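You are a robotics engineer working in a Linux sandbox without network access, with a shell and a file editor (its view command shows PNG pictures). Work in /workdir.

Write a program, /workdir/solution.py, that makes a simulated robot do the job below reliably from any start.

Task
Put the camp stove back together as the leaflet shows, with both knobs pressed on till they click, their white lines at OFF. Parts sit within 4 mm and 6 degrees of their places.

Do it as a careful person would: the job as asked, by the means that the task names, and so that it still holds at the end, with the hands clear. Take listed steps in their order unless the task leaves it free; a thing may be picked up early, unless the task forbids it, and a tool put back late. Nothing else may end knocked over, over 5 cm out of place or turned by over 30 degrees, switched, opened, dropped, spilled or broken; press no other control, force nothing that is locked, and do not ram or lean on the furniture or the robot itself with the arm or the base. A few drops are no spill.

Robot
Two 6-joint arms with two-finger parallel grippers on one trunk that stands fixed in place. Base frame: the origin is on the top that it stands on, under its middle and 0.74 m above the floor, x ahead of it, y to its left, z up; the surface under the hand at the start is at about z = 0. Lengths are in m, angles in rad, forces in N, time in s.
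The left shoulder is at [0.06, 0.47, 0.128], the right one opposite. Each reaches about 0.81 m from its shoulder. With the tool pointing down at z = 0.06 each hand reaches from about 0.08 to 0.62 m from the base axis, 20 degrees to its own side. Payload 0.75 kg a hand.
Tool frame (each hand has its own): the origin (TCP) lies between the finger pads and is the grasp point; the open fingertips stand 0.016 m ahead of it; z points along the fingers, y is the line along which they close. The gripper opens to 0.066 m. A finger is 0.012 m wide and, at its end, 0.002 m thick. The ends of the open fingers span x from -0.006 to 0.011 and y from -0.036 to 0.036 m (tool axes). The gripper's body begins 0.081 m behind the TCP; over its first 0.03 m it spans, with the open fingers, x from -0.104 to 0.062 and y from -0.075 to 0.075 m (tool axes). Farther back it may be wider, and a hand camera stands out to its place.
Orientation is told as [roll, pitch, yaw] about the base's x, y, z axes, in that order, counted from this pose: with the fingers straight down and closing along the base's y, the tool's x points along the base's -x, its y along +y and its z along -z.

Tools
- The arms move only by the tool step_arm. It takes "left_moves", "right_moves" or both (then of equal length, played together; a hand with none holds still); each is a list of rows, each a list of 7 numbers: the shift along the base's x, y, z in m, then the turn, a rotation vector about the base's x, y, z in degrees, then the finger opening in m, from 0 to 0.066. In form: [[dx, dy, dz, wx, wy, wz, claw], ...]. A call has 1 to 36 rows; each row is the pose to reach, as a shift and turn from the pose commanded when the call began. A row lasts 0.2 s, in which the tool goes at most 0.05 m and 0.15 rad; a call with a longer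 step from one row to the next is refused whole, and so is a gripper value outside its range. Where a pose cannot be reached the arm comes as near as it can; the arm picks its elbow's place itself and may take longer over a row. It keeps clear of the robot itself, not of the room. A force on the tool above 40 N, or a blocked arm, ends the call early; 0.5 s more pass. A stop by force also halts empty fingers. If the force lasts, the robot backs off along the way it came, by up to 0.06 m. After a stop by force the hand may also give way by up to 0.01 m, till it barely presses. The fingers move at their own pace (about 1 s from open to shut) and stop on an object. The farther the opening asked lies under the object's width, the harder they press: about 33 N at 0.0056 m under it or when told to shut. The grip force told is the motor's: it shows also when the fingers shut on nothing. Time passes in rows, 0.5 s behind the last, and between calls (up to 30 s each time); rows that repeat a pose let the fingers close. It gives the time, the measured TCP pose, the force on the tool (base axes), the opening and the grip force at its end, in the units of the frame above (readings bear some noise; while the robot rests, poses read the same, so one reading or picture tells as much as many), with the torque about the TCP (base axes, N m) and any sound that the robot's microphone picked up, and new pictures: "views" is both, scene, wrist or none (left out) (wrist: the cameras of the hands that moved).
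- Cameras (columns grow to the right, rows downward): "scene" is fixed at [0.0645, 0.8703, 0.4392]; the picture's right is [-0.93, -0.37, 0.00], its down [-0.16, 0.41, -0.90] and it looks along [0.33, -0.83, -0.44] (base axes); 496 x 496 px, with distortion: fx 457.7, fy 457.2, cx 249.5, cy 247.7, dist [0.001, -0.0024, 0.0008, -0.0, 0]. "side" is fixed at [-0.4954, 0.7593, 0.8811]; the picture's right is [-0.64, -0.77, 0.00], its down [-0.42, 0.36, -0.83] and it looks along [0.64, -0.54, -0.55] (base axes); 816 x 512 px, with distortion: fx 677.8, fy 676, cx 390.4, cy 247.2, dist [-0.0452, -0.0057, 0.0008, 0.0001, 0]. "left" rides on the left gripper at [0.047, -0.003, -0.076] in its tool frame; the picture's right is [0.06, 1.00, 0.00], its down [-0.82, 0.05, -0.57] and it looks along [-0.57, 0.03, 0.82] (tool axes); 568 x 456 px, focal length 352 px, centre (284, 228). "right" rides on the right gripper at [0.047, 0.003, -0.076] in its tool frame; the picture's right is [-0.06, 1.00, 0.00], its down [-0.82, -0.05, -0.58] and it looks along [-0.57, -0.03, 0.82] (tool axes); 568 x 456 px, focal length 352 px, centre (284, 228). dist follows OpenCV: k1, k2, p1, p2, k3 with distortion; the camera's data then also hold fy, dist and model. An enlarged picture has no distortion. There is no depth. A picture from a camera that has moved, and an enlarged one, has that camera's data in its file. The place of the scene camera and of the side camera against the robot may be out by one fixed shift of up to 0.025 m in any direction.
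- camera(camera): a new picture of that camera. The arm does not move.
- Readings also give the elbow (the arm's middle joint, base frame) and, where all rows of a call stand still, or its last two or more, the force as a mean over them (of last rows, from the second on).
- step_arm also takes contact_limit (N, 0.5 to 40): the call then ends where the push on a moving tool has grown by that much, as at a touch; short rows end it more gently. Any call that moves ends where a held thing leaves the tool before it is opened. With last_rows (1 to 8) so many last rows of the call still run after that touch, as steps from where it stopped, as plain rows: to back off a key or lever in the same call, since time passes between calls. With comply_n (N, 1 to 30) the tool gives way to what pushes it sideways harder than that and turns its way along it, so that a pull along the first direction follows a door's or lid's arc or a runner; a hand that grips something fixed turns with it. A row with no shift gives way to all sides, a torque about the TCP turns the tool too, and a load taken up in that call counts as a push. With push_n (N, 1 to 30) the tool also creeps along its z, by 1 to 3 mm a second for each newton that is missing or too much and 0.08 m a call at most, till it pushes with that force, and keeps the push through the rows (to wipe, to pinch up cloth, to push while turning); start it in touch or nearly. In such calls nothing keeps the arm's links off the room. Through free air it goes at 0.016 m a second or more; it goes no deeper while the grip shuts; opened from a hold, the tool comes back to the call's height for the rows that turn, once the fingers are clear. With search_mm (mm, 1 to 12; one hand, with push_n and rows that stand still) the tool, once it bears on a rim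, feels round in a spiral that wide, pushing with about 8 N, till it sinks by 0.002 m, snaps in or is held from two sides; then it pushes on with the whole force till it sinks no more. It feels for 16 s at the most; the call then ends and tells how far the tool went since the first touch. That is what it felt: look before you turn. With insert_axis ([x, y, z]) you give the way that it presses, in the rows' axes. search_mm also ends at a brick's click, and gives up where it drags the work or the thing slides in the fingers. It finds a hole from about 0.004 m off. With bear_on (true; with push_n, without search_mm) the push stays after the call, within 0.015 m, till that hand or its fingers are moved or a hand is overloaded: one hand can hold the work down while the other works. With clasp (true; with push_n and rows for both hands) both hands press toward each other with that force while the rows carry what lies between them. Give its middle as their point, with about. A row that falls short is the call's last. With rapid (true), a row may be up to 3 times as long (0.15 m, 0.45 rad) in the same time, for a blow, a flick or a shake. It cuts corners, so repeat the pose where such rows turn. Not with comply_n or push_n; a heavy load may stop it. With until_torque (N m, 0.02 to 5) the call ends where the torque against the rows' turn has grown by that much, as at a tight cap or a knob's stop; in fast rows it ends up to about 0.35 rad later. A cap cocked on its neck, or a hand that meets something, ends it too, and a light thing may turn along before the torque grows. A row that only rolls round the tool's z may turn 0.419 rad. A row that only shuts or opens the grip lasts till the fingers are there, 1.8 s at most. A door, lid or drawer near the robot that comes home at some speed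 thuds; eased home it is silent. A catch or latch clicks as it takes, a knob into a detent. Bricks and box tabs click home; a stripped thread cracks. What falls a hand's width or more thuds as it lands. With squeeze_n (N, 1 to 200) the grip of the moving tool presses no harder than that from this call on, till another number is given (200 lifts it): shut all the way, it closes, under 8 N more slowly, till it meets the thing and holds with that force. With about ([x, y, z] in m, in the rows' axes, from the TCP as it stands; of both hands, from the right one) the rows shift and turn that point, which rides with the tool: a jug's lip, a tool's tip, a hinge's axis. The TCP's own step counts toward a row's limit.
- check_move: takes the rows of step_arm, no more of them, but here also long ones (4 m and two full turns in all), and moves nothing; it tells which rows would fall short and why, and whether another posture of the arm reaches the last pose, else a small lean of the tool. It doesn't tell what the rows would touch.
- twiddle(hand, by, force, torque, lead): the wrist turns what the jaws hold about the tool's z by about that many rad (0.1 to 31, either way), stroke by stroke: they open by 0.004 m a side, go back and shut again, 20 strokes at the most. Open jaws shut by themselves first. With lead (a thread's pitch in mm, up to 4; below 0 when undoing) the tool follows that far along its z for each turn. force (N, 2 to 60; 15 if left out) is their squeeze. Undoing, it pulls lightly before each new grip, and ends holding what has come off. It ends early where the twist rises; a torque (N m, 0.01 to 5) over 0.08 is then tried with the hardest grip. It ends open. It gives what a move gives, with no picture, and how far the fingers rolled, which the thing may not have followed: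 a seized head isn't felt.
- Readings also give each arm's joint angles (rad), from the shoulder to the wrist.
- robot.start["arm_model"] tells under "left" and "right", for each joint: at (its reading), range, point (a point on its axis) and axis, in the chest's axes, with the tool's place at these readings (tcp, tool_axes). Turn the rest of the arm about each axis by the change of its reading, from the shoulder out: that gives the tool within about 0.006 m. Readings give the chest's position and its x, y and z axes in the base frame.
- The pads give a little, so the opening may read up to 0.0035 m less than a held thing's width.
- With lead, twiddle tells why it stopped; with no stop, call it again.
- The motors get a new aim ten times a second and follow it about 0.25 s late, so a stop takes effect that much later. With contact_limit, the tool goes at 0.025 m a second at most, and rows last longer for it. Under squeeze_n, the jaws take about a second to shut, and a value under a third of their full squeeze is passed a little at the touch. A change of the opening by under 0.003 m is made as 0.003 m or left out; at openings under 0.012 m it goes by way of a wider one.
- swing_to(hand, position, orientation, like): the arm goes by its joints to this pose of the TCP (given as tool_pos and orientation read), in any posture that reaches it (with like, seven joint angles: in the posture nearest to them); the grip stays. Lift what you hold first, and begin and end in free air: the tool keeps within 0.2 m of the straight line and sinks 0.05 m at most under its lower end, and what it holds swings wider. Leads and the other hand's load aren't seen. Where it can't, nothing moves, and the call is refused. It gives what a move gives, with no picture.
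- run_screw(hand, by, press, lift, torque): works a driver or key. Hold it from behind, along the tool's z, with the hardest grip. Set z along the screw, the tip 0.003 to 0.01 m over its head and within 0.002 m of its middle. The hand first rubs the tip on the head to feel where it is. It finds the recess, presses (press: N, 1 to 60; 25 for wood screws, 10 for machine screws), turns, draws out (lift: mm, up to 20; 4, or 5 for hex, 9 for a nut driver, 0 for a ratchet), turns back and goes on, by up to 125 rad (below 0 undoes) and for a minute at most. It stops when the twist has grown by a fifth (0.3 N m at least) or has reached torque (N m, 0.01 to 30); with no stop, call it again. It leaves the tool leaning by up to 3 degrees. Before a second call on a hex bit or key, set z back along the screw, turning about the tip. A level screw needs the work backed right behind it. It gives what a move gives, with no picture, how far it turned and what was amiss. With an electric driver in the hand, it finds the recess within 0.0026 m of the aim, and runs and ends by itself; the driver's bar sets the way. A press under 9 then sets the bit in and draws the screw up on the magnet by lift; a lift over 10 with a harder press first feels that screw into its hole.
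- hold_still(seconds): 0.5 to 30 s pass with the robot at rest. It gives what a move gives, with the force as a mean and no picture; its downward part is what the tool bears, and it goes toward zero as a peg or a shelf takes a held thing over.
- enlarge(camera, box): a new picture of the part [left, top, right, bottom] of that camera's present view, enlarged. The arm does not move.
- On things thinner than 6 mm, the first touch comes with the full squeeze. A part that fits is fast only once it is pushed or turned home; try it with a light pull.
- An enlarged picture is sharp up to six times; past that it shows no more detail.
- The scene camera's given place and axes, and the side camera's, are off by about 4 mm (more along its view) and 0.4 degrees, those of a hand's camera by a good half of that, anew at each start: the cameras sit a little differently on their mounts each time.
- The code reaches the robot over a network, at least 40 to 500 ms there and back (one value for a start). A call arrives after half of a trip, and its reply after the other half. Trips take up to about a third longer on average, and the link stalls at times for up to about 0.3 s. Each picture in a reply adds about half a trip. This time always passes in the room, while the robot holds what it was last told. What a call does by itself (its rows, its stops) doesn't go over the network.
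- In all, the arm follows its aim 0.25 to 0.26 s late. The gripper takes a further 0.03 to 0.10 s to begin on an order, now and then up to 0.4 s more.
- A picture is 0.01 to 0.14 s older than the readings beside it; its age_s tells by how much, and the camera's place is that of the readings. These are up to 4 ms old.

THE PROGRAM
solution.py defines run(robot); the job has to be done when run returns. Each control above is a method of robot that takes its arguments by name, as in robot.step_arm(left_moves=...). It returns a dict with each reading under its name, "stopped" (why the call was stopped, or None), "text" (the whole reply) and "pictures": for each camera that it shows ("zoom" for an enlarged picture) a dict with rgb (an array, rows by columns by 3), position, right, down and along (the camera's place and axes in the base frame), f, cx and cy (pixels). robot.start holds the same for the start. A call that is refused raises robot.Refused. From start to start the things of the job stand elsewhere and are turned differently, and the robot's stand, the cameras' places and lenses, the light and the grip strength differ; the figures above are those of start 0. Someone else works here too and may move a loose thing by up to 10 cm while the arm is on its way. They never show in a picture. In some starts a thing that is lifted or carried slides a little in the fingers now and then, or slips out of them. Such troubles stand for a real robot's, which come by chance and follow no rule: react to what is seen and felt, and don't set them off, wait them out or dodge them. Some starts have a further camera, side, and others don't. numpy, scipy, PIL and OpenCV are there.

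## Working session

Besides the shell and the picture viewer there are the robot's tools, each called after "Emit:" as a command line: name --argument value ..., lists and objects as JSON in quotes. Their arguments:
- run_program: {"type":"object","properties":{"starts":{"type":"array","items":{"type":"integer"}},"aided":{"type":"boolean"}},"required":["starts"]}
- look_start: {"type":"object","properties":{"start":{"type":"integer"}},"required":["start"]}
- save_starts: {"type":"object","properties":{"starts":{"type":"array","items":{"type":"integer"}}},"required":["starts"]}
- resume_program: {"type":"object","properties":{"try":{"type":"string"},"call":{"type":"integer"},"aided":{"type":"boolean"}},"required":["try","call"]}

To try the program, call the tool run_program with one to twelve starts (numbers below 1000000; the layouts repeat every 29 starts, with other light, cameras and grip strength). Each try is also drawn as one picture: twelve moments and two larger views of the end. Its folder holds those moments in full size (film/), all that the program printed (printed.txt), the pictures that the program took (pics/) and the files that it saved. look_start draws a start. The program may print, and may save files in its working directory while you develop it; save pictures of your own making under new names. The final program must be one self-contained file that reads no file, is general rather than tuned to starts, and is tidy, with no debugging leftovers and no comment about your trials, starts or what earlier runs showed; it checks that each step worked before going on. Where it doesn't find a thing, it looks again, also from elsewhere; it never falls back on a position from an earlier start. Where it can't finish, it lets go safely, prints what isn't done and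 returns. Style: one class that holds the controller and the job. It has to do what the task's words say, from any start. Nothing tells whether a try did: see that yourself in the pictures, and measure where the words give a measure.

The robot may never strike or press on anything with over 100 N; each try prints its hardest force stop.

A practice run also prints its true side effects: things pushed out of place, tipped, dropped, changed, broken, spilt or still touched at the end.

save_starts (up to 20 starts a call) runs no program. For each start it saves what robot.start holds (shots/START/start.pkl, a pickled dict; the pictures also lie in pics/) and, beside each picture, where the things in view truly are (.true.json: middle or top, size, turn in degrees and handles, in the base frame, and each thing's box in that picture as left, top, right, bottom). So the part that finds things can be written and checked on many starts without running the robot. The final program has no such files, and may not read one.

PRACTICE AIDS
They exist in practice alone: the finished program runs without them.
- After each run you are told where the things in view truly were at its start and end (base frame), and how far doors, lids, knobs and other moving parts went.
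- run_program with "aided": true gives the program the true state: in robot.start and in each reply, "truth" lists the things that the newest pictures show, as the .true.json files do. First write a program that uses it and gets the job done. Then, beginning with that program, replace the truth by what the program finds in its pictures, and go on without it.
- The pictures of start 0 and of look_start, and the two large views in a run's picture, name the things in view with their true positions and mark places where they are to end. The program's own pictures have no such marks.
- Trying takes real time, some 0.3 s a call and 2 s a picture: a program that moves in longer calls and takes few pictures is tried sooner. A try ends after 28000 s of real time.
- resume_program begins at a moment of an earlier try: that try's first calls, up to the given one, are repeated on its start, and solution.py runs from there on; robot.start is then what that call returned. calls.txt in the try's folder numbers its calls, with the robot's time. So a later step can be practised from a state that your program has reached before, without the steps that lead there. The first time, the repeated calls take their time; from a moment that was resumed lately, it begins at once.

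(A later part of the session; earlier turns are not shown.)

```bash
cd /workdir; head -c 29000 src/p4.py
```

```text
# ---------------------------------------------------------------- the controller and the job

PLAY = np.array([3.5, 20, 9.5, 5.5, 5.7, 5.5]) / 1000  # how far each joint trails its command while it moves, rad
DROOP = 0.045  # how much lower the tool hangs for each metre of reach
OPEN = 0.066
OVER_ALL = 0.102  # the tool's height at which the fingers pass over any part that lies on the table
DOWNWARD = np.array([0, 0, -1.0])
ATTEMPTS = 6

# Lookouts: bearing (degrees outward), reach and height about an arm's foot, then the tool's lean and twist.
STOVE_LOOKOUTS = [(-55, 0.37, 0.24, 0, 30), (-48, 0.42, 0.22, 12, -25), (-58, 0.36, 0.2, -5, 0),
                  (-45, 0.3, 0.27, 0, 0), (-65, 0.4, 0.25, 0, 20), (-35, 0.4, 0.25, 5, -20)]
TABLE_LOOKOUTS = [(-72, 0.25, 0.26, 26, 0), (-34, 0.26, 0.27, 22, 0), (-2, 0.25, 0.27, 24, 0), (-2, 0.42, 0.25, 12, 0),
                  (-17, 0.44, 0.24, 6, 12)]
MORE_LOOKOUTS = [(-45, 0.42, 0.25, 15, 0), (-70, 0.38, 0.25, 20, -30), (-20, 0.33, 0.25, 15, 0), (15, 0.3, 0.25, 20, 0),
                 (-55, 0.24, 0.22, 30, 0), (-10, 0.24, 0.22, 30, 0), (-8, 0.47, 0.21, 0, 0), (-25, 0.47, 0.22, 0, 0)]
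PARKED = (-22, 0.33, 0.21, 0, 0)


class Setback(Exception):
    """A step didn't come off."""


class StoveAssembly:
    """Controls the two arms and does the job."""

    def __init__(self, robot):
        self.robot, self.reply = robot, robot.start
        self.arms = [self.new_arm('left', 1), self.new_arm('right', -1)]

    # ------------------------------------------------------------ the arms' state

    def new_arm(self, name, side):
        model = self.reply['arm_model'][name]
        chest = pose(np.transpose(self.reply['chest axes']), self.reply['chest position'])
        points = apply(chest, model['point'])[JOINTS]
        home = chest @ pose(Rotation.from_matrix(np.transpose(model['tool_axes'])).as_matrix(), model['tcp'])
        arm = Rec(name=name, side=side, zero=np.array(model['at'])[JOINTS], limits=np.array(model['range'])[JOINTS].T,
                  points=points, axes=unit(np.array(model['axis'])[JOINTS] @ chest[:3, :3].T), home=home,
                  length=norm(points[2] - points[1]) + norm(points[4] - points[2]),
                  hand_length=norm(home[:3, 3] - points[4]), state=np.zeros(len(STATE_DOUBT)),
                  doubt=np.diag(STATE_DOUBT ** 2), lead=np.zeros(6), opening=OPEN, sightings=0,
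                  held=None, clicked=False, last_seen=None, misled=[], loose={}, placed={})
        arm.limits[1, [0, 4]] = WAIST_LIMIT, arm.limits[1, 4] - 0.06
        self.read(arm)
        shot = self.reply['pictures'][name]
        axes = Rotation.from_matrix(np.c_[shot['right'], shot['down'], shot['along']]).as_matrix()
        arm.mount = inv(chain(arm, arm.q)[0]) @ pose(axes, shot['position'])
        arm.white_balance = np.float32(shot['rgb'].mean() / shot['rgb'].mean((0, 1)))
        return arm

    def read(self, arm):
        """Takes over the newest readings of an arm."""
        reading = lambda key: self.reply[f'{arm.name}_{key}']
        tool = pose(Rotation.from_euler('xyz', reading('orientation')).as_matrix(), reading('tool_pos')) @ DOWN
        angles = np.array(reading('joint angles'))[JOINTS]
        q = joints_for(arm, tool, angles)
        arm.q = angles if q is None or abs(q - angles).max() > 0.02 else q
        arm.width = reading('gripper_width')

    def other(self, arm):
        return self.arms[arm is self.arms[0]]

    def tool(self, arm):
        return true_tool(arm, arm.q)

    def seat(self, arm, part, seen_by=None):
        """Where that arm's part belongs, by the calibration of the arm that looks at it."""
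        return stove_pose((seen_by or arm).state) @ shift(part.place[0] * MM, arm.side * part.place[1] * MM, part.seat)

    # ------------------------------------------------------------ moving

    def commands(self, arm, path):
        """The poses to command, from the present one on, to lead the joints along a path, and the lead at its end.

        Each joint is commanded ahead by the play that its friction gives it."""
        def command(q):
            T = chain(arm, q)[0]
            return shift(z=DROOP * norm(T[:2, 3] - arm.points[0, :2])) @ T

        lead, last, poses = arm.lead, arm.q, [command(arm.q + arm.lead)]
        for q in path:
            lead, last, before = np.clip(lead + q - last, -PLAY, PLAY), q, poses[-1]
            move = gap(before, command(q + lead))
            count = int(max(norm(move[:3]) / 0.147, norm(move[3:]) / 0.049)) + 1
            poses += [nudge(before, k / count * move) for k in range(1, count + 1)]
        return poses, lead

    def drive(self, paths, views='none', **options):
        """Leads arms along paths of joint readings, given as (arm, path)."""
        plans = [self.commands(arm, path) for arm, path in paths]
        count = max(len(poses) for poses, _ in plans)
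        for first in range(0, count - 1, 36):
            moves = {}
            for (arm, _), (poses, _) in zip(paths, plans):
                start, *rest = (poses + poses[-1:] * count)[first:min(first + 37, count)]
                moves[f'{arm.name}_moves'] = [[*(T - start)[:3, 3].tolist(), *(turn_vector((T @ inv(start))[:3, :3]) / DEG).tolist(),
                                               float(arm.opening)] for T in rest]
            try:
                self.reply = self.robot.step_arm(**moves, views=views, **options)
            except self.robot.Refused as refusal:
                raise Setback(f'a move was refused: {refusal}')
            trouble = self.reply['stopped'] or next((key for key in self.reply if 'out of reach' in key), None)
            for (arm, path), (_, lead) in zip(paths, plans):
                self.read(arm)
                left_over = np.clip(path[-1] + lead - arm.q, -PLAY, PLAY)
                arm.lead = np.zeros(6) if trouble else np.where(abs(lead) >= PLAY, lead, left_over)
                if arm.held and (arm.width < 1 * MM or 'left the tool' in (trouble or '')):
                    arm.last_seen, arm.held = self.tool(arm) @ arm.held.T, None
                    raise Setback('it slipped out of the fingers')
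            if trouble and 'search_mm' not in options:
                raise Setback(trouble)

    def joints(self, arm, T, q=None):
        q = aim(arm, T, q)
        if q is None:
            raise Setback('a pose is out of reach')
        return q

    def straight(self, arm, goal):
        """The joint path on which the tool goes straight to goal."""
        start, path = self.tool(arm), [arm.q]
        move = gap(start, goal)
        count = int(max(norm(move[:3]) / 0.11, norm(move[3:]) / 0.015)) + 1
        for share in np.arange(1, count + 1) / count:
            path.append(self.joints(arm, nudge(start, share * move), path[-1]))
        return path[1:]

    def sweep(self, arm, q, end):
        """The path on which the joints go evenly from q to end, the tool sinking no lower than on a straight line."""
        poses = [true_tool(arm, q + share * (end - q)) for share in np.linspace(0, 1, 7)]
        moves = np.array([gap(a, b) for a, b in zip(poses, poses[1:])])
        count = int(6 * max(norm(moves[:, :3], axis=1).max() / 0.135, norm(moves[:, 3:], axis=1).max() / 0.044)) + 1
        path = []
        for share in np.r_[np.arange(0.5, count), count] / count:
            angles = q + share * (end - q)
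            T = true_tool(arm, angles)
            sag = (1 - share) * poses[0][2, 3] + share * poses[-1][2, 3] - T[2, 3]
            raised = aim(arm, shift(z=sag) @ T, angles) if sag > MM else None
            path.append(angles if raised is None else raised)
        return path

    def within_reach(self, arm, T):
        """The pose T, drawn toward the arm's foot or away from it as far as the arm needs."""
        outward, outline = np.r_[unit(T[:2, 3] - arm.points[0, :2]), 0], cloud(hand(OPEN))
        for _ in range(60):
            if stretch(arm, T) > arm.length - 22 * MM:
                T = shift(*-3 * MM * outward) @ T
            elif self.own_room(arm, T, outline) < 10 * MM:
                T = shift(*3 * MM * outward) @ T
            else:
                break
        return T

    def raised(self, arm, q, height, inward=0):
        """The joints with the tool drawn inward and brought up to a height, or as near to it as they can."""
        T = true_tool(arm, q)
        T = shift(*-inward * unit(T[:2, 3] - arm.points[0, :2])) @ T
        for rise in [*np.arange(height - T[2, 3], MM, -0.02), 0]:
            higher = aim(arm, self.within_reach(arm, shift(z=rise) @ T), q)
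            if higher is not None:
                return higher
        return q

    def route(self, arm, goal):
        """A joint path to goal, over whatever stands in the way."""
        end = self.joints(arm, goal)
        if not arm.sightings:
            return self.sweep(arm, arm.q, end)
        room = self.room(arm)
        ends = [true_tool(arm, q) for q in (arm.q, end)]
        at_ends = [room(T) - 2 * MM for T in ends]

        def spare(T):
            """The room left at T beyond what is needed, which is less only close to a tight end."""
            return room(T) - min(22 * MM, *(least + 0.3 * norm((T - E)[:3, 3]) for least, E in zip(at_ends, ends)))

        low, high = sorted(T[2, 3] for T in ends)
        ways = [(height, inward) for height in [low, *(high + np.arange(0, 0.15, 0.025))] for inward in (0, 0.06, 0.12)]
        routes = []
        for height, inward in sorted(ways, key=lambda way: way[0] + 0.7 * way[1]):
            up, down = (q if T[2, 3] >= height else self.raised(arm, q, height) for q, T in zip((arm.q, end), ends))
            middle = [self.raised(arm, (up + down) / 2, height, inward)] if inward else []
            stops = [arm.q, up, *middle, down, end]
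            legs = [self.sweep(arm, a, b) for a, b in zip(stops, stops[1:]) if abs(a - b).max() > 0.002]
            path = [q for leg in legs for q in leg] or [end]
            routes.append((min(spare(true_tool(arm, q)) for q in path), path))
            if routes[-1][0] >= 0:
                break
        return max(routes, key=lambda route: route[0])[1]

    def travel(self, *goals):
        """Brings arms, given as (arm, tool pose), to their goals."""
        self.drive([(arm, self.route(arm, goal)) for arm, goal in goals])

    def glide(self, arm, goal):
        self.drive([(arm, self.straight(arm, goal))])

    def step(self, arm, point, move, rot):
        """Shifts a point that rides with the tool by a small move, and turns the tool toward the orientation rot.

        Joints that would first have to take up their play are spared where a slight lean does as well."""
        riding = lambda x: true_tool(arm, arm.q + x) @ shift(*point)
        now, before = riding(0), arm.q
        error, J = gap(now, pose(rot, now[:3, 3] + move)), slopes(now, riding, 6)
        weights = np.repeat([0.015 * (1 + (norm(error[:3]) / DEG) ** 4), 1], 3) ** 2
        change = np.linalg.solve(J, error)
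        for _ in range(2):
            slack = 1.5 * (PLAY - np.sign(change) * arm.lead)
            change = np.linalg.solve(J.T * weights @ J + np.diag(slack ** 2), J.T * weights @ error)
        self.drive([(arm, [before + change])])
        arm.lead = np.where(abs(arm.q - before) > 0.004, np.sign(arm.q - before) * PLAY, arm.lead)

    def approach(self, arm, goal, point, way):
        """Brings the tool to goal along a direction, in ever shorter steps that each take out the sideways error of a
        point that rides with it. Returns how far that point is left short, and how far aside."""
        def errors():
            error = apply(goal, point) - apply(self.tool(arm), point)
            return error @ way, error - (error @ way) * way

        ahead, aside = errors()
        allowance = max(ahead, 0) + 20 * MM
        for _ in range(16):
            if ahead < 1 * MM and (norm(aside) < 1 * MM or ahead < -2 * MM) or allowance < 0:
                break
            stride = ahead / np.ceil(ahead / np.clip(0.5 * ahead, 4.5 * MM, 25 * MM)) if ahead > 1 * MM else 0
            self.step(arm, point, aside + stride * way, goal[:3, :3])
            (ahead, aside), allowance = errors(), allowance - max(stride, norm(aside))
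        return ahead, norm(aside)

    def set_fingers(self, arm, opening):
        arm.opening = opening
        self.drive([(arm, [arm.q])])

    def let_go(self, arm):
        """Opens the fingers a little, draws them back from the thing and lifts the hand."""
        arm.held = None
        self.set_fingers(arm, min(OPEN, arm.width + 15 * MM))
        if self.tool(arm)[2, 3] < 0.19:
            self.glide(arm, self.within_reach(arm, self.tool(arm) @ shift(z=-0.035)))
        arm.opening = OPEN
        self.drive([(arm, self.sweep(arm, arm.q, self.raised(arm, arm.q, min(self.tool(arm)[2, 3] + 0.04, 0.24))))])

    def lookout(self, arm, bearing, reach, height, lean, twist):
        """The tool's pose for a lookout; it leans less where the wrist can't bend so far."""
        foot = shift(*arm.points[0, :2]) @ spin(z=arm.side * bearing * DEG)
        upright = foot @ shift(reach, 0, height) @ spin(z=arm.side * twist * DEG) @ DOWN
        poses = [self.within_reach(arm, upright @ spin(y=(lean - less) * DEG)) for less in (0, 4, 8, 12, 16)]
        return next((T for T in poses if aim(arm, T) is not None), poses[-1])

    def lookout_at(self, arm, point, distance, lean):
        """A tool pose from which the camera has a point well in view."""
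        bearing = np.arctan2(*(point - arm.points[0])[1::-1])
        bearing = arm.side * max(arm.side * bearing, -70 * DEG)
        return self.within_reach(arm, shift(*point) @ spin(z=bearing) @ DOWN @ spin(y=lean * DEG) @ shift(z=-distance))

    def park(self, *arms):
        self.travel(*[(arm, self.lookout(arm, *PARKED)) for arm in arms])

    # ------------------------------------------------------------ keeping clear

    def own_room(self, arm, T, outline):
        """How far the hand is from the arm's foot, and the upper arm from the walls, with the tool at T."""
        foot = distance(FOOT, apply(T, outline) - (*arm.points[0, :2], 0))
        if not arm.sightings:
            return foot
        return min(foot, distance(WALLS, apply(inv(stove_pose(arm.state)), [elbow_corner(arm, T)])) - 55 * MM)

    def room(self, arm, opening=None, without=None):
        """A function that tells how far the hand, with what it holds, is from other things at a tool pose."""
        stove, held = stove_pose(arm.state), arm.held
        things = [apply(item.T, item.part.points) for item in arm.loose.values() if item is not without]
        things += [apply(self.seat(owner, part, arm), part.points) for owner in self.arms for part in owner.placed.values()]
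        things = np.vstack(things + [apply(stove, cloud(POSTS + JETS + SPINDLES))])
        solids = hand(arm.width if opening is None else opening)
        outline = np.vstack([cloud(solids)] + ([apply(held.T, held.part.points)] if held else []))

        def clearance(T):
            near = apply(inv(T), things[norm(things - T[:3, 3], axis=1) < 0.22])
            gaps = [distance(solids, near), distance(FIXTURES, apply(inv(stove) @ T, outline)), self.own_room(arm, T, outline)]
            if held:
                gaps.append(distance(held.part.bulk, apply(inv(held.T), near)))
            return min(gaps)
        return clearance

    # ------------------------------------------------------------ seeing the stove

    def picture(self, arm, hide_fingers=True):
        shot = self.reply['pictures'][arm.name]
        hidden = np.ones(shot['rgb'].shape[:2], np.uint8)
        hidden[4:-4, 4:-4] = 0
        pic = Rec(smooth=cv2.GaussianBlur(shot['rgb'] * arm.white_balance, (0, 0), 0.7), hidden=hidden, q=arm.q,
                  f=shot['f'], centre=np.array([shot['cx'], shot['cy']]) - 0.5)
        return covered(pic, [(fingers(arm.width), inv(arm.mount))], 5) if hide_fingers else pic

    def look(self, *arms):
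        """New pictures from the hands' cameras."""
        self.drive([(arm, [arm.q]) for arm in arms], views='wrist')
        return [self.picture(arm) for arm in arms]

    def camera(self, arm, pic):
        return true_tool(arm, pic.q) @ arm.mount

    def views(self, arm, pictures):
        return [(pic, self.camera(arm, pic)) for pic in pictures]

    def locate_camera(self, arm):
        """Finds where the camera sits on the hand from the outline of the open fingers."""
        fit = fit_shape([(self.picture(arm, False), arm.mount)], fingers(arm.width)[:2], np.eye(4), spread(0.12, 5),
                        (30, 20, 12, 6, 3, 2), step=0.7 * MM)
        if fit.support > 0.5:
            arm.mount = inv(fit.T) @ arm.mount
        return fit.support > 0.5

    def expect(self, arm, pic):
        """The stove's pose in a picture by the arm's calibration, its covariance, and its slopes by the state."""
        seen = lambda x: inv(true_tool(arm, pic.q, arm.state + x) @ arm.mount) @ stove_pose(arm.state + x)
        J = slopes(seen(0), seen, len(arm.state))
        return seen(0), J @ arm.doubt @ J.T + J[:, HAND] @ spread(0.06, 0.2) @ J[:, HAND].T, J

    def learn(self, arm, pic, T):
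        """Updates the arm's calibration on a picture that shows the stove at about T in the camera's frame."""
        arm.doubt = arm.doubt + np.diag(STATE_DRIFT ** 2)
        expected, doubt, J = self.expect(arm, pic)
        fit = fit_shape([(pic, np.eye(4))], STOVE, T, doubt, (3, 2), expected)
        gain = arm.doubt @ J.T @ inv(doubt)
        arm.state, arm.doubt = arm.state + gain @ gap(expected, fit.T), arm.doubt - gain @ (doubt - fit.doubt) @ gain.T

    def sight_stove(self, arm, pic):
        """Refines the calibration on what the picture shows of the stove, which may have been pushed a little.
        Tells whether it was seen."""
        things = [(part.shape, self.seat(owner, part, arm)) for owner in self.arms for part in owner.placed.values()]
        things += [(owner.held.part.shape, self.shared(arm, owner) @ self.tool(owner) @ owner.held.T)
                   for owner in self.arms if owner.held]
        pic = covered(pic, [(shape, inv(self.camera(arm, pic)) @ T) for shape, T in things])
        views, (expected, doubt, _) = [(pic, np.eye(4))], self.expect(arm, pic)
        fit = fit_shape(views, STOVE, expected, doubt, (10, 6, 3, 2))
        if fit.count < 0.65 * fit.total:
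            pushed = fit_shape(views, STOVE, expected, doubt + spread((0, 0, 1.5), (8, 8, 0)), (24, 12, 6, 3, 2))
            if pushed.count > max(1.25 * fit.count, 0.5 * pushed.total, 50):
                fit = pushed
                for one in self.arms:
                    one.doubt[PLACE, PLACE] += np.diag([8 * MM, 8 * MM, 1.5 * DEG]) ** 2
        if fit.count < 0.5 * fit.total + 5:
            return False
        self.learn(arm, pic, fit.T)
        return True

    def shared(self, arm, owner):
        """Takes poses by the calibration of owner to those by that of arm, by way of the stove."""
        return stove_pose(arm.state) @ inv(stove_pose(owner.state))

    def find_stove(self, arm, pic):
        """Looks for the stove anywhere in the picture and calibrates on it."""
        views, cam = [(pic, np.eye(4))], self.camera(arm, pic)
        fits = [fit_shape(views, STOVE, T, spread(2, 8), (10, 6, 3, 2)) for T in stove_guesses(pic, cam)]
        best = max(fits, key=lambda fit: fit.count * fit.support, default=None)
        if not best or best.support < 0.45 or best.count < 100:
            return False
        place = (cam @ best.T)[:2, 3]
        if not arm.sightings or norm(place - arm.state[PLACE][:2]) > 0.05:
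            arm.doubt[PLACE], arm.doubt[:, PLACE] = 0, 0
            arm.doubt[PLACE, PLACE] = np.diag(STATE_DOUBT[PLACE] ** 2)
            arm.state[PLACE], arm.sightings = (*place, 0), 0
        self.learn(arm, pic, best.T)
        arm.sightings += 1
        return True

    def calibrate(self):
        """Finds the stove, and learns from several views of it where each hand really is."""
        unsure = [arm for arm in self.arms if not self.locate_camera(arm)]
        for number, view in enumerate(STOVE_LOOKOUTS, 1):
            self.travel(*[(arm, self.lookout(arm, *view)) for arm in self.arms])
            for arm, pic in zip(self.arms, self.look(*self.arms)):
                if any(arm is one for one in unsure) and self.locate_camera(arm):
                    unsure = [one for one in unsure if one is not arm]
                if not self.find_stove(arm, pic) and arm.sightings:
                    arm.sightings += self.sight_stove(arm, pic)
            if number >= 3 and all(arm.sightings >= 3 for arm in self.arms):
                return
        if not all(arm.sightings for arm in self.arms):
            raise Setback('the stove was not found')

    # ------------------------------------------------------------ seeing the parts

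    def search(self, arm, part, views, lost=False):
        """Looks for a part in views of the arm's half of the work; notes it and tells whether it was seen.

        A part that is lost may also lie on the stove, and any way up."""
        stove, known = inv(stove_pose(arm.state)), arm.loose.get(part.name)
        levels = [6 * MM] + [PLATE_HEIGHT + height * MM for height in {3, 16, 30, part.seat / MM} if lost]

        def allowed(places, level):
            x, y = np.moveaxis(places @ stove[:2, :2].T + stove[:2, 3], -1, 0)
            borne = (abs(x) < 0.135) & (abs(y) < 0.215) if level > 0.05 else (x < -0.14) | (abs(y) > 0.222)
            reach = norm(places - arm.points[0, :2], axis=-1)
            near = norm(places - known.T[:2, 3], axis=-1) < 0.13 if known else True
            return borne & near & (y * arm.side > -0.05) & (abs(y) < 0.65) & (x < 0.37) & (reach > 0.1) & (reach < 0.66)

        def fit_at(group, T, thorough=False):
            group = sorted(group, key=lambda view: -shown(view, part, T) ** 2 / norm((view[1] - T)[:3, 3]))[:2]
            fit = fit_part(group, part, T, thorough)
            misled = sum(norm(fit.T[:2, 3] - place) < 15 * MM for place in arm.misled)
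            taken = any(norm((fit.T - item.T)[:2, 3]) < 25 * MM for item in arm.loose.values() if item is not known)
            fit.count *= misled < 2 and (lost or not taken) and coloured(group, part, fit.T)
            return fit

        fits = [fit_at(views, T) for T in (arm.last_seen, self.seat(arm, part)) if T is not None and lost]
        middle = arm.points[0, :2] + (0.27, -0.13 * arm.side)
        for group in [views] + [[view] for view in views if len(views) > 1]:
            for level in levels:
                for T in part_guesses(group, part, middle, level, lambda places: allowed(places, level)):
                    fit = fit_at(group, T)
                    if allowed(fit.T[:2, 3], level):
                        fits.append(fit)
                        if merit(fit) > 0.62:
                            break
            fits.sort(key=merit, reverse=True)
            if lost and fits and merit(fits[0]) < 0.62:
                fits = [fit_at(views, fit.T, True) for fit in fits[:4]]
            best = max(fits, key=merit, default=None)
            if best and merit(best) > 0.5:
                arm.loose[part.name] = Rec(part=part, T=best.T)
                return True
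        return False

    def survey(self):
        """Looks over the table on both sides and notes where the parts lie."""
        pictures = []
        for view in TABLE_LOOKOUTS:
            self.travel(*[(arm, self.lookout(arm, *view)) for arm in self.arms])
            pictures.append(self.look(*self.arms))
        for arm, own in zip(self.arms, zip(*pictures)):
            for pic in own:
                self.sight_stove(arm, pic)
            for part in PARTS:
                self.search(arm, part, self.views(arm, own))

    def locate(self, arm, part):
        """The part as last seen. If it is lost, the arm looks for it round that place and then all over its side."""
        if part.name in arm.loose:
            return arm.loose[part.name]
        goals = [self.lookout(arm, *view) for view in TABLE_LOOKOUTS + MORE_LOOKOUTS]
        if arm.last_seen is not None:
            place = arm.last_seen[:2, 3]
            goals.sort(key=lambda T: norm(apply(T, (-0.05, 0, 0.23))[:2] - place))
            goals.insert(0, self.lookout_at(arm, np.r_[place - 0.05 * unit(place - arm.points[0, :2]), 0], 0.23, 0))
        arm.opening, room = OPEN, self.room(arm, OPEN)
        for goal in (T for T in goals if room(T) > 15 * MM and aim(arm, T) is not None):
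            self.travel((arm, goal))
            pic, = self.look(arm)
            self.sight_stove(arm, pic)
            if self.search(arm, part, self.views(arm, [pic]), lost=True):
                return arm.loose[part.name]
        arm.misled = []
        raise Setback('it is nowhere to be seen')

    def forget(self, arm, item):
        arm.last_seen = arm.loose.pop(item.part.name).T

    def inspect(self, arm, item):
        """Looks from above at a part and at what lies round it, for any of it may have been moved."""
        views, part = self.views(arm, self.look(arm)), item.part
        fit = fit_part(views, part, item.T)
        if merit(fit) < (0.62 if part.small else 0.4):
            fit = fit_part(views, part, item.T, True)
        if merit(fit) > 0.4:
            item.T = fit.T
        else:
            self.forget(arm, item)
            arm.misled.append(item.T[:2, 3])
            self.search(arm, part, views, lost=True)
        for other in [other for other in arm.loose.values() if other.part is not part]:
            if merit(fit_part(views, other.part, other.T)) > 0.4 or self.search(arm, other.part, views):
                continue
            if other.part.shape is SUPPORT and shown(views[0], other.part, other.T) > 0.3:
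                self.forget(arm, other)
                self.locate(arm, other.part)
                raise Setback('something next to it was moved')
        if merit(fit) <= 0.4:
            raise Setback('it is not where it was')

    def refit(self, arm, item):
        """Measures a part from close by."""
        fit = fit_part(self.views(arm, self.look(arm)), item.part, item.T)
        moved = gap(item.T, fit.T)
        if merit(fit) < (0.2 if item.part.shape is SHIELD else 0.4) or norm(moved[:2]) > 20 * DEG:
            self.forget(arm, item)
            raise Setback('it is not where it was')
        item.T = fit.T

    def stove_views(self, arm, watchers):
        """New views from the watching arms, calibrated on the stove and given in the frame of arm."""
        views = []
        for watcher, pic in zip(watchers, self.look(*watchers)):
            self.sight_stove(watcher, pic)
            if watcher is not arm:
                things = [(part.shape, self.seat(owner, part, watcher)) for owner in self.arms for part in owner.placed.values()]
                things.append((hand(arm.width), self.shared(watcher, arm) @ self.tool(arm)))
                pic = covered(pic, [(shape, inv(self.camera(watcher, pic)) @ T) for shape, T in things])
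            views.append((pic, self.shared(arm, watcher) @ self.camera(watcher, pic)))
        return views

    def measure_held(self, arm, watchers):
        """Measures how the part sits in the fingers, where it may have slid or swung between the pads."""
        held, views = arm.held, self.stove_views(arm, watchers)
        views = [(pic, inv(self.tool(arm)) @ cam) for pic, cam in views]
        slid = lambda x: nudge(shift(*PAD), x) @ shift(*-PAD) @ held.T
        J = slopes(held.T, slid, 6)
        doubt = J @ spread((1.5, 5, 1.5), (4, 0.7, 4)) @ J.T
        fits = []
        for pitch, x, z in [(0, 0, 0), (0, 0, 6), (0, 6, 0), (0, -6, 0), (12, 0, 0), (-12, 0, 0), (24, 0, 0), (-24, 0, 0)]:
            T = slid(np.array([0, pitch * DEG, 0, x * MM, 0, z * MM]))
            fits.append(fit_face(views[1], held.part, T) if held.part.shape is SHIELD else
                        fit_shape(views, held.part.shape, T, doubt, (16, 10, 5, 3, 2), step=1.0 * MM))
            if merit(fits[-1]) > 0.65:
                break
        best = max(fits, key=merit)
        if merit(best) > 0.4:
            held.T = best.T
        if tilt(held.T @ held.plan.hold) > 22 * DEG:
            raise Setback('it has swung in the fingers')
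        return merit(best) > 0.4

    def misfit(self, arm, item=None):
        """How far a loose part, or else the held one, is from its seat: sideways, upward, and by which angle."""
        part, T = (item.part, item.T) if item else (arm.held.part, self.tool(arm) @ arm.held.T)
        D = inv(self.seat(arm, part)) @ T
        askew = 0 if len(part.turns) > 4 else min(abs(np.angle(np.exp(1j * (heading(D) - part.turns)))))
        return norm(apply(D, (0, 0, part.height / 2))[:2]), D[2, 3], max(tilt(D), askew)

    def seated(self, arm, item=None):
        aside, up, angle = self.misfit(arm, item)
        return aside < 3.2 * MM and
```

```bash
cd /workdir; tail -c +29001 src/p4.py | head -c 29000
```

```text
 -4 * MM < up < 2.5 * MM and angle < 4.5 * DEG

    # ------------------------------------------------------------ choosing a grasp

    def cheapest(self, arm, options, room):
        """The best of some options, each a cost, a key and the tool's poses for it, the one at the work first."""
        def strain(poses):
            T = poses[0]
            outward = unit(T[:2, 3] - arm.points[0, :2])
            spare = arm.length - max(stretch(arm, P) for P in poses)
            return (0.5 * np.arccos(np.clip(-unit(T[:2, 0]) @ outward, -1, 1)) ** 2 / np.pi + 2 * tilt(T @ DOWN) ** 2
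                    + (3 * max(0, 1 - spare / 0.03) ** 2 if spare > 8 * MM and T[2, 2] < -0.4 else np.inf))

        best = np.inf, None
        for cost, key, poses in sorted(((cost + strain(poses), key, poses) for cost, key, poses in options), key=lambda o: o[0]):
            if cost >= best[0]:
                break
            cost += room(poses)
            if cost < best[0] and all(aim(arm, T) is not None for T in poses):
                best = cost, key
        return best

    def pick_poses(self, part, T, hold):
        """The tool's poses to take a part: on it, just clear of it, looking at it, and with it lifted."""
        grasp = T @ hold
        depth = (part.height - hold[2, 3] if hold[2, 2] < -0.8 else part.radius) + 16 * MM
        lift = max(0.04 - apply(T, part.points)[:, 2].min(), part.entry + 0.018)
        return grasp, grasp @ shift(z=-depth - 10 * MM), grasp @ shift(z=-depth - 0.045), shift(z=lift) @ grasp

    def place_poses(self, part, T, hold):
        """The tool's poses to put a part in: seated, hovering, and drawn back empty."""
        return T @ hold, shift(z=part.hover) @ T @ hold, T @ hold @ shift(z=-0.035)

    def rests(self, arm, part, hold, lean):
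        """Ways to stand a part on the free spot of the plate, each a cost and a pose counted from the part's seat.

        Where the hand can't lean far enough to bring it upright, it is left on its edge, from which it tips over."""
        spot, ways = shift(*np.subtract(REST, part.place) * (MM, arm.side * MM), -part.seat), []
        for tip in {max(abs(lean) - most * DEG, 0) for most in (30, 45, 60)}:
            T = spin(*-np.sign(lean) * tip * hold[:3, 1])
            edge = part.points[apply(T, part.points)[:, 2].argmin()]
            T = shift(*edge * (1, 1, 0) - apply(T, edge)) @ T
            if tip < 95 * DEG:
                ways += [(1.5 + tip + 4 * (tip > 80 * DEG), spot @ spin(z=angle * DEG) @ T) for angle in range(0, 360, 15)]
        return ways

    def plan(self, arm, item):
        """Chooses how to hold a part, so that the hand has room and reach both where it lies and where it goes."""
        part, seat = item.part, self.seat(arm, item.part)
        rooms = {opening: self.room(arm, opening, item) for opening in {style.opening for style in part.grips}}
        outlines = {opening: np.vstack([solid.corners for solid in hand(opening)]) for opening in rooms}
        lowest = apply(item.T, part.points)[:, 2].min()
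        floor = min(lowest + 3 * MM, PLATE_HEIGHT if lowest > 0.04 else BOARD_HEIGHT)
        squeeze = lambda gap, wanted: 4 * max(0, 1 - gap / wanted) ** 2 + 20 * (gap < 0)

        def at_pick(poses):
            below = apply(poses[0], outlines[style.opening])[:, 2].min() - floor
            return squeeze(min(map(rooms[style.opening], poses)), 15 * MM) + squeeze(below, 5 * MM)

        def at_seat(poses):
            return squeeze(min(map(rooms[style.opening], poses)) + 5 * MM, 12 * MM)

        turns = [(0, spin(z=angle)) for angle in part.turns]
        rocked = [(0.8, S @ spin(x=s * 3.5 * DEG)) for _, S in turns for s in SIDES if part.shape is SHIELD]
        stances = turns + [(cost, S) for cost, S in rocked if tilt(item.T @ S) < 5.5 * DEG]
        best = 20, None
        for style, lean in ((style, lean) for style in part.grips for lean in style.leans):
            hold, least = style.hold(lean), 3 * lean ** 2 if style.firm else 1.5
            if least >= best[0]:
                continue
            pick = self.cheapest(arm, [(cost, S, self.pick_poses(part, item.T @ S, hold)) for cost, S in stances], at_pick)
            if least + pick[0] < best[0]:
                targets = [(least, S) for _, S in turns] if style.firm else self.rests(arm, part, hold, lean)
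                place = self.cheapest(arm, [(cost, S, self.place_poses(part, seat @ S, hold)) for cost, S in targets], at_seat)
                if pick[0] + place[0] < best[0]:
                    best = pick[0] + place[0], Rec(style=style, hold=hold, stance=pick[1], target=place[1])
        if not best[1]:
            self.forget(arm, item)
            raise Setback('there is no room to take it')
        return best[1]

    # ------------------------------------------------------------ the steps

    def pick(self, arm, item):
        """Takes a part and lifts it."""
        part, arm.opening = item.part, OPEN
        poses = lambda: self.pick_poses(part, item.T @ plan.stance, plan.hold)
        if part.shape is SHIELD:
            self.travel((arm, self.lookout_at(arm, apply(item.T, (0, 0, part.height / 2)), 0.13, -25)))
        else:
            plan = self.plan(arm, item)
            above = poses()[2]
            self.travel((arm, self.within_reach(arm, shift(z=max(OVER_ALL - above[2, 3], 0)) @ above)))
        self.inspect(arm, item)
        plan = self.plan(arm, item)
        arm.opening = plan.style.opening
        if norm(gap(self.tool(arm), poses()[2])[:3]) > 20 * DEG:
            self.travel((arm, poses()[2]))
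        self.glide(arm, poses()[1])
        self.refit(arm, item)
        grasp, _, _, lifted = poses()
        short, aside = self.approach(arm, grasp, PAD, grasp[:3, 2])
        if short > 4 * MM or aside > 4 * MM:
            raise Setback('the fingers were blocked')
        self.set_fingers(arm, 0)
        if not max(plan.style.width - 4.5 * MM, 1 * MM) < arm.width < plan.style.width + 2 * MM:
            raise Setback('the fingers missed it')
        squared = nudge(plan.hold, gap(grasp, self.tool(arm)) * (0, 1, 0, 1, 0, 1))
        arm.held = Rec(part=part, T=inv(squared), plan=plan, origin=item.T @ plan.stance)
        arm.clicked &= part.shape is not KNOB
        del arm.loose[part.name]
        self.glide(arm, lifted)

    def sink(self, arm, goal):
        """Lowers the held part straight down to the height that it has with the tool at goal, letting it be guided."""
        depth = (self.tool(arm) - goal)[2, 3]
        count = int(np.ceil(depth / (7 * MM)))
        for _ in range(count):
            self.step(arm, arm.held.T[:3, 3], depth / count * DOWNWARD, self.tool(arm)[:3, :3])

    def press_on(self, arm):
        """Lets the held knob feel for its spindle, and presses it down till it clicks."""
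        for force in (20, 30):
            self.drive([(arm, [arm.q] * 8)], push_n=force, search_mm=5, insert_axis=DOWNWARD.tolist())
            arm.clicked = any(sound in str(self.reply.get('heard')) for sound in ('snap', 'click'))
            if arm.clicked or not 0 < self.misfit(arm)[1] < 7 * MM:
                break
        return arm.clicked

    def insert(self, arm, watchers, goal):
        """Lowers the hovering part into its seat; goal(height) is the tool's pose with the part that high above it."""
        held, part = arm.held, arm.held.part
        lower = lambda height: self.approach(arm, goal(height), held.T[:3, 3], DOWNWARD)
        measured = self.measure_held(arm, watchers)
        lower(part.entry + 10 * MM)
        if not (self.measure_held(arm, watchers) or measured) or lower(part.entry + 3 * MM)[1] > 1.8 * MM:
            return False
        if part.shape is KNOB:
            return self.press_on(arm)
        if part.shape is SHIELD:
            self.sink(arm, goal(part.entry - 9 * MM))
            self.measure_held(arm, watchers)
            _, up, angle = self.misfit(arm)
            if up > part.entry - 4 * MM or angle > 4 * DEG:
                return False
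            lower(5 * MM)
        for depth in (1 * MM, 3 * MM):
            if self.misfit(arm)[1] > 1 * MM:
                self.sink(arm, goal(-depth))
        self.measure_held(arm, watchers)
        return self.seated(arm)

    def place(self, arm):
        """Carries the held part to the stove, puts it in, lets go and looks how it sits."""
        held, part = arm.held, arm.held.part
        seat = lambda: self.seat(arm, part) @ held.plan.target
        if not held.plan.style.firm:
            self.set_down(arm, seat())
            return self.let_go(arm)
        goal = lambda height: shift(z=height) @ seat() @ inv(held.T)
        goals = [(arm, goal(part.hover))]
        if part.shape is SHIELD:
            across = stove_pose(self.other(arm).state) @ shift(SLOT[0] * MM, -0.06 * arm.side, 0.16)
            across = across @ spin(z=arm.side * np.pi / 2) @ DOWN @ spin(y=-20 * DEG)
            goals.append((self.other(arm), self.within_reach(self.other(arm), across)))
        watchers = [watcher for watcher, _ in goals]
        self.travel(*goals)
        for _ in range(4):
            if self.insert(arm, watchers, goal):
                break
            self.glide(arm, shift(z=goal(part.hover)[2, 3] - self.tool(arm)[2, 3]) @ self.tool(arm))
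        else:
            raise Setback('it would not go into its seat')
        self.let_go(arm)
        arm.last_seen = seat()
        views = self.stove_views(arm, watchers)
        fit = fit_face(views[1], part, seat()) if part.shape is SHIELD else fit_part(views, part, seat())
        self.note('placed', gap(seat(), fit.T), merit(fit))
        if merit(fit) > 0.35:
            arm.loose[part.name] = Rec(part=part, T=fit.T)
        if len(watchers) > 1:
            self.park(self.other(arm))

    def set_down(self, arm, T):
        """Sets the held part down at T, with the hand turned as planned even if the part has swung."""
        held, part, arm.last_seen = arm.held, arm.held.part, T
        grasp = T @ held.plan.hold
        planned, now = apply(T, part.points), apply(grasp @ held.T, part.points)
        goal = shift(*(planned - now).mean(0)[:2], max(planned[:, 2].min() - now[:, 2].min(), -3 * MM)) @ grasp
        self.travel((arm, self.within_reach(arm, shift(z=part.entry + 0.03) @ goal)))
        self.glide(arm, shift(z=part.entry + 0.015) @ goal)
        self.approach(arm, goal, held.T[:3, 3], DOWNWARD)

    def put_back(self, arm):
        """Sets down what the hand holds where it was taken."""
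        if arm.held:
            self.set_down(arm, arm.held.origin)
            arm.loose[arm.held.part.name] = Rec(part=arm.held.part, T=arm.held.origin)

    def recover(self, arm):
        """After a setback: sets down what the hand holds, and draws the hands clear. Each gets a second try."""
        for action, one in [(self.put_back, arm), (self.let_go, arm), (self.park, self.other(arm))]:
            for _ in range(2):
                with suppress(Setback):
                    action(one)
                    break

    def install(self, arm, part):
        """Puts one part in its place, starting over till it is seen to sit there."""
        trouble, arm.misled = None, []
        for _ in range(2 * ATTEMPTS):
            try:
                item = self.locate(arm, part)
                if self.seated(arm, item) and (arm.clicked or part.shape is not KNOB):
                    arm.placed[part.name], arm.last_seen = arm.loose.pop(part.name).part, None
                    with suppress(Setback):
                        self.park(arm)
                    return
                self.pick(arm, item)
                self.place(arm)
                trouble = 'it does not sit right'
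            except Setback as setback:
                trouble = setback
                self.recover(arm)
        raise Setback(f'{arm.name} {part.name}: {trouble}')

    def note(self, *args):
        pass

    def run(self):
        try:
            self.calibrate()
            self.survey()
            for part in PARTS:
                for arm in self.arms:
                    self.install(arm, part)
        except Setback as setback:
            print('Stopped:', setback)
            for arm in self.arms:
                self.recover(arm)
        missing = [f'{arm.name} {part.name}' for part in PARTS for arm in self.arms if part.name not in arm.placed]
        print('Not done: ' + ', '.join(missing) if missing else 'The stove is assembled.')


def run(robot):
    StoveAssembly(robot).run()
```

```bash
cd /workdir; tail -c +58001 src/p4.py; echo ------; cat dev/build.sh; cat dev/x_flip.py; cat dev/dbg.py
```

```text
------
#!/bin/bash
cd /workdir
if [ "$1" = final ]; then cat src/p?.py > solution.py; else cat src/p?.py dev/dbg.py $1 > solution.py; fi
python -m py_compile solution.py && wc -l solution.py

ATTEMPTS = 2
def _flip(S, arm, part):
    F = shift(z=part.height / 2) @ spin(x=np.pi) @ shift(z=-part.height / 2)
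    item = S.locate(arm, part)
    plan = S.plan(arm, item)
    S.travel((arm, S.pick_poses(part, item.T @ plan.stance, plan.hold)[2])); S.inspect(arm, item)
    def fake(f):
        def g(arm, item):
            item.T = item.T @ F; f(arm, item); item.T = item.T @ F
        return g
    item.T = item.T @ F
    S.inspect, S.refit = fake(S.inspect), fake(S.refit)
    try:
        S.pick(arm, item); S.place(arm)
    finally:
        del S.inspect, S.refit
    spot = apply(stove_pose(arm.state), (REST[0] * MM, arm.side * REST[1] * MM, 0))
    back = lambda d: spot - d * np.r_[unit(spot[:2] - arm.points[0, :2]), 0]
    for d, dist, lean in ((0.03, 0.2, 0), (0.01, 0.09, 0), (0, 0.09, 20)):
        S.travel((arm, S.lookout_at(arm, back(d), dist, lean))); pic, = S.look(arm); S.sight_stove(arm, pic)
        _say('#%d' % (len(S.robot.log) - 1), 'FLIPPIC', arm.name, part.name)
def _job(robot):
    S = StoveAssembly(robot); S.calibrate(); S.survey()
    for part in PARTS[:6]:
        for arm in S.arms:
            try:
                if part.small: _flip(S, arm, part)
            except Setback as e:
                _say('FLIP FAILED', e); S.recover(arm)
            try:
                seen = arm.last_seen
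                S.install(arm, part)
            except Setback as e:
                _say('INSTALL FAILED', e); S.recover(arm); arm.loose.pop(part.name, 0)

# ======== development only ========
import pickle as _pk, time as _tm, traceback as _tb
np.set_printoptions(suppress=True, linewidth=200, precision=1)
_out = []
_print = print
def _say(*a): _out.append(' '.join(map(str, a)))
def print(*a): _say('PRINT', *a); _print(*a)
def _g(x): return 'rot%s pos%s' % (np.round(x[:3] / DEG, 1), np.round(x[3:] / MM, 1))
class _Logged:
    def __init__(s, robot):
        s._r, s.start, s.Refused, s.log = robot, robot.start, robot.Refused, []
        s._add('start', {}, robot.start)
    def _add(s, name, k, r):
        r = dict(r)
        if 'pictures' in r:
            r['pictures'] = {c: {**p, 'rgb': cv2.imencode('.png', p['rgb'], [cv2.IMWRITE_PNG_COMPRESSION, 1])[1]} for c, p in r['pictures'].items()}
        s.log.append((name, k, r))
    def __getattr__(s, name):
        def call(**k):
            try: r = getattr(s._r, name)(**k)
            except s.Refused as e:
                s.log.append((name, k, {'refused': str(e)})); _say('REFUSED', name, e); raise
            s._add(name, k, r)
            odd = {a: b for a, b in r.items() if a not in s.start and not any(w in a for w in ('allow a turn', 'mean', 'hardest press', 'stops so far'))}
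            if name != 'check_move' and (odd or r.get('stopped')): _say('   #%d' % (len(s.log) - 1), name, r.get('stopped'), odd)
            return r
        return call
def _trace(name, show):
    f = getattr(StoveAssembly, name, None)
    if f is None: return
    def g(self, *a, **k):
        try: r = f(self, *a, **k)
        except Setback as e:
            _say('#%d' % (len(self.robot.log) - 1), name, 'SETBACK', e); raise
        try: text = show(self, r, *a, **k)
        except Exception as e: text = 'trace failed %r' % e
        if text: _say('#%d t%.0f' % (len(self.robot.log) - 1, self.reply['time_s']), name, text)
        return r
    setattr(StoveAssembly, name, g)
_fits = []
_fs = fit_shape
def fit_shape(*a, **k):
    f = _fs(*a, **k); _fits.append(f); del _fits[:-12]; return f
def _p(T): return '%s tilt %.0f head %.0f' % (np.round(T[:3, 3] / MM, 1), tilt(T) / DEG, heading(T) / DEG)
StoveAssembly.note = lambda s, t, x, *a: _say('#%d' % (len(s.robot.log) - 1), t, _g(x), *[round(float(b), 2) for b in a])
_trace('find_stove', lambda s, r, arm, pic: '' if r else '%s failed' % arm.name)
_trace('calibrate', lambda s, r: '%s' % [(a.sightings, a.state[PLACE] * 1000) for a in s.arms])
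_trace('search', lambda s, r, arm, part, *a, **k: '%s %s %s' % (arm.name, part.name, r and _p(arm.loose[part.name].T)))
_trace('inspect', lambda s, r, arm, item: _p(item.T))
_trace('refit', lambda s, r, arm, item, *a: 'm%.2f %s' % (merit(_fits[-1]), _p(item.T)))
_trace('plan', lambda s, r, arm, item: '%s %s w%.0f lean %.0f pick %.0f place %.0f' % (arm.name, item.part.name, r.style.width / MM, np.arctan2(r.hold[2, 0], -r.hold[2, 2]) / DEG, heading(item.T @ r.stance @ r.hold @ DOWN) / DEG, heading(r.target @ r.hold @ DOWN) / DEG) + ' ROCK' * int(tilt(r.stance) > .01) + ('' if r.style.firm else ' REST tip %.0f' % (tilt(r.target) / DEG)))
_trace('measure_held', lambda s, r, arm, w: '%s seen%s m%.2f w%.1f %s off %s' % (r, ''.join(_seen[-len(w):]), merit(_fits[-1]), arm.width / MM, _g(gap(DOWN, arm.held.T)), _g(gap(s.seat(arm, arm.held.part) @ arm.held.plan.target, s.tool(arm) @ arm.held.T))))
_seen = []
_trace('sight_stove', lambda s, r, arm, pic: '' if _seen.append('-+'[int(r)]) or r or _fits[-1].total < 25 else '%s no: n %.0f/%d' % (arm.name, _fits[-1].count, _fits[-1].total))
_trace('approach', lambda s, r, *a, **k: 'short %.1f aside %.1f' % (r[0] / MM, r[1] / MM))
_trace('insert', lambda s, r, *a: '' if r else 'FAILED')
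for _n in ('pick', 'place', 'locate', 'put_back', 'set_down', 'let_go', 'park', 'survey'): _trace(_n, lambda *a, **k: '')
_trace('install', lambda s, r, arm, part: 'DONE %s %s' % (arm.name, part.name))
def _job(robot): StoveAssembly(robot).run()
def run(robot):
    robot = _Logged(robot)
    try: _job(robot)
    except Exception: _print(_tb.format_exc()); _say(_tb.format_exc())
    finally:
        _pk.dump(robot.log, open('log.pkl', 'wb')); open('trace.txt', 'w').write('\n'.join(_out) + '\n')
```

```bash
cd /workdir; cat dev/ds.py; cat dev/harvest2.py; ls data dev dev/t runs | head -200; cat dev/t/f6.py; cat dev/sub.py
```

```text
exec(open('/workdir/dev/off.py').read())
PART={p.name:p for p in PARTS}
class Run:
    def __init__(s,run):
        s.run=run; s.L=load(run); s.E=pickle.load(open(f'/workdir/data/{run}.pkl','rb'))
        s.S=StoveAssembly(Rec(start=dec(s.L[0][2]))); s.arms={a.name:a for a in s.S.arms}
        s.looks={(e['i'],e['arm']):e for e in s.E if e['what']=='look'}
    def setup(s,e):
        a=s.arms[e['arm']]; a.state,a.doubt,a.mount,a.sightings=e['state'].copy(),e['doubt'].copy(),e['mount'],3
        a.loose={n:Rec(part=PART[n],T=T.copy(),pictures=[]) for n,T in e['loose'].items()}; a.misled=[]; a.last_seen=e.get('last')
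        for b,names in zip(s.S.arms,e['placed']): b.placed={n:PART[n] for n in names}
        return a
    def pic(s,a,i):
        s.S.reply=dec(s.L[i][2]); s.S.read(a); return s.S.picture(a)
    def view(s,e,i=None):
        a=s.setup(e); p=s.pic(a,e['i'] if i is None else i); return p,s.S.camera(a,p)
RUNS=sorted(os.path.basename(f)[:-4] for f in glob.glob('/workdir/data/0*.pkl'))
def P(T): return '%s t%.0f h%.0f'%(np.round(T[:3,3]*1000,1),tilt(T)/DEG,heading(T)/DEG)
def crop(pic,fit,T,cam,part,half=90,zoom=2):
    im=draw(pic,fit); u,v=project(pic,apply(inv(cam)@T,(0,0,part.height/2))).round().astype(int)
    im=np.pad(im,((half+300,half+300),(half+300,half+300),(0,0))); u,v=np.clip([u,v],-299,[567+299,455+299])+300
    return cv2.resize(im[v:v+2*half,u:u+2*half],None,fx=zoom,fy=zoom,interpolation=cv2.INTER_NEAREST)
"""harvest2.py EXTRA RUN...: looks of runs that had a dev extra"""
exec(open('/workdir/dev/off.py').read())
for run in sys.argv[1:]:
    text=open(f'/workdir/runs/{run}/solution.py').read()
    head,rest=text.split('# ======== development only'); G={}; exec(compile(head,run,'exec'),G); G['_say']=lambda *a:None; G['print']=G['_say']
    extra=rest[rest.index("open('trace.txt'"):].split('\n',1)[1]; G['_job']=lambda r:G['StoveAssembly'](r).run(); exec(extra,G)
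    R=Replay(load(run)); R.log=[]; C=G['StoveAssembly']; out=[]
    def snap(S,arm,what,**k):
        out.append(dict(i=R.i,arm=arm.name,what=what,q=arm.q.copy(),width=arm.width,state=arm.state.copy(),doubt=arm.doubt.copy(),mount=arm.mount.copy(),
            loose={n:it.T.copy() for n,it in arm.loose.items()},placed=[list(a.placed) for a in S.arms],last=arm.last_seen,**k))
    def wrap(name,before,after):
        f=getattr(C,name)
        def g(S,*a,**k):
            c=before(S,*a)
            try: r=f(S,*a,**k)
            except Exception: after(S,c,None,*a); raise
            after(S,c,(r,),*a); return r
        setattr(C,name,g)
    wrap('picture',lambda *a:0,lambda S,c,r,arm,*a:snap(S,arm,'look'))
    wrap('sight_stove',lambda *a:0,lambda S,c,r,arm,*a:snap(S,arm,'look'))
    for n in('refit','inspect'): wrap(n,lambda S,arm,item:(item.T.copy(),R.i+1),lambda S,c,r,arm,item,n=n:(snap(S,arm,n,part=item.part.name,before=c[0],**({'after':item.T.copy()} if r else {})),out[-1].update(i=c[1])))
    try: G['_job'](R)
    except StopIteration: pass
    pickle.dump(out,open(f'/workdir/data/{run}.pkl','wb')); print(run,len(out))
data:
020_start2.pkl
020_start28.pkl
020_start32.pkl
020_start37.pkl
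020_start39.pkl
020_start43.pkl
020_start45.pkl
020_start46.pkl
021_start34.pkl
021_start37.pkl
021_start38.pkl
021_start42.pkl
021_start44.pkl
021_start47.pkl
021_start48.pkl
021_start50.pkl
021_start51.pkl
021_start52.pkl
021_start53.pkl
021_start57.pkl
022_start0.pkl
022_start2.pkl

dev:
base.py
build.sh
calls.py
dbg.py
ds.py
dv.py
edge.py
fits.py
harvest.py
harvest2.py
kin.py
mont.py
mp.py
off.py
pics.py
scan.py
shapefit.py
stove_geo.py
sub.py
t
tr.py
truth.py
vis.py
x_fine.py
x_flip.py

dev/t:
cmd.py
e1.py
e2.py
e3.py
exp1.py
exp2.py
exp3.py
exp4.py
f1.py
f2.py
f3.py
f4.py
f5.py
f6.py
foot.py
fric.py
geo.py
geo2.py
geo3.py
held.py
held2.py
held3.py
innov.py
k1.py
plan.py
post.py
pushed.py
sag.py
sh.py

runs:
002_start1
004_start0
005_start0
006_start0
006_start1
007_start0
008_start13
008_start15
008_start18
008_start2
008_start22
008_start25
008_start28
008_start4
008_start5
008_start6
008_start7
008_start9
009_start0
009_start2
009_start4
009_start7
010_start0
011_start0
011_start1
012_start0
013_start20
014_start20
015_start20
016_start0
016_start2
016_start4
016_start7
017_start0
017_start11
017_start12
017_start2
017_start20
017_start28
017_start6
017_start7
018_start2
019_start0
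019_start20
020_start2
020_start28
020_start32
020_start37
020_start39
020_start43
020_start45
020_start46
021_start34
021_start37
021_start38
021_start42
021_start44
021_start47
021_start48
021_start50
021_start51
021_start52
021_start53
021_start57
022_start0
022_start2
exec(open('/workdir/dev/ds.py').read())
ims=[];lab=[]
for run,arm,name,calls,xy in (('022_start0','left','flame ring',(261,263,265),(277.5,10)),('022_start0','right','burner disc',(464,466,468),(282.4,-86.9)),('022_start2','left','burner disc',(356,358,360),(307.2,2.4)),('022_start0','right','burner base',(168,170,172),None)):
    R=Run(run); part=PART[name]
    for i in calls:
        v=R.view(R.looks[i,arm])
        if xy: T=shift(xy[0]*MM,xy[1]*MM,.0605+part.height)@spin(x=np.pi); f=fit_shape([v],part.shape,T,spread(5,6),(18,12,5,3,2))
        else: f=fit_part([v],part,shift(.299,-.048,.065),True)
        U=fit_part([v],part,f.T@shift(z=part.height)@spin(x=np.pi)) if xy else f
        print(run,i,name,P(f.T),'m%.2f n%d/%d'%(merit(f),f.count,f.total),'| upright m%.2f n%d/%d'%(merit(U),U.count,U.total),P(U.T))
        ims.append(crop(v[0],f,f.T,v[1],part,95,2)); lab.append('%s %d'%(run[9:],i))
mont(ims,4,'/tmp/a.png',1,lab)
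p1,p2,p3,p4=['/workdir/src/p%d.py'%k for k in (1,2,3,4)]
def sub(f,a,b):
    s=open(f).read(); assert s.count(a)==1,(f,a,s.count(a)); open(f,'w').write(s.replace(a,b))
def between(f,a,b,new):
    s=open(f).read(); assert s.count(a)==1,(f,a,s.count(a)); i=s.index(a); j=s.index(b,i+1); open(f,'w').write(s[:i]+new+s[j:])
```

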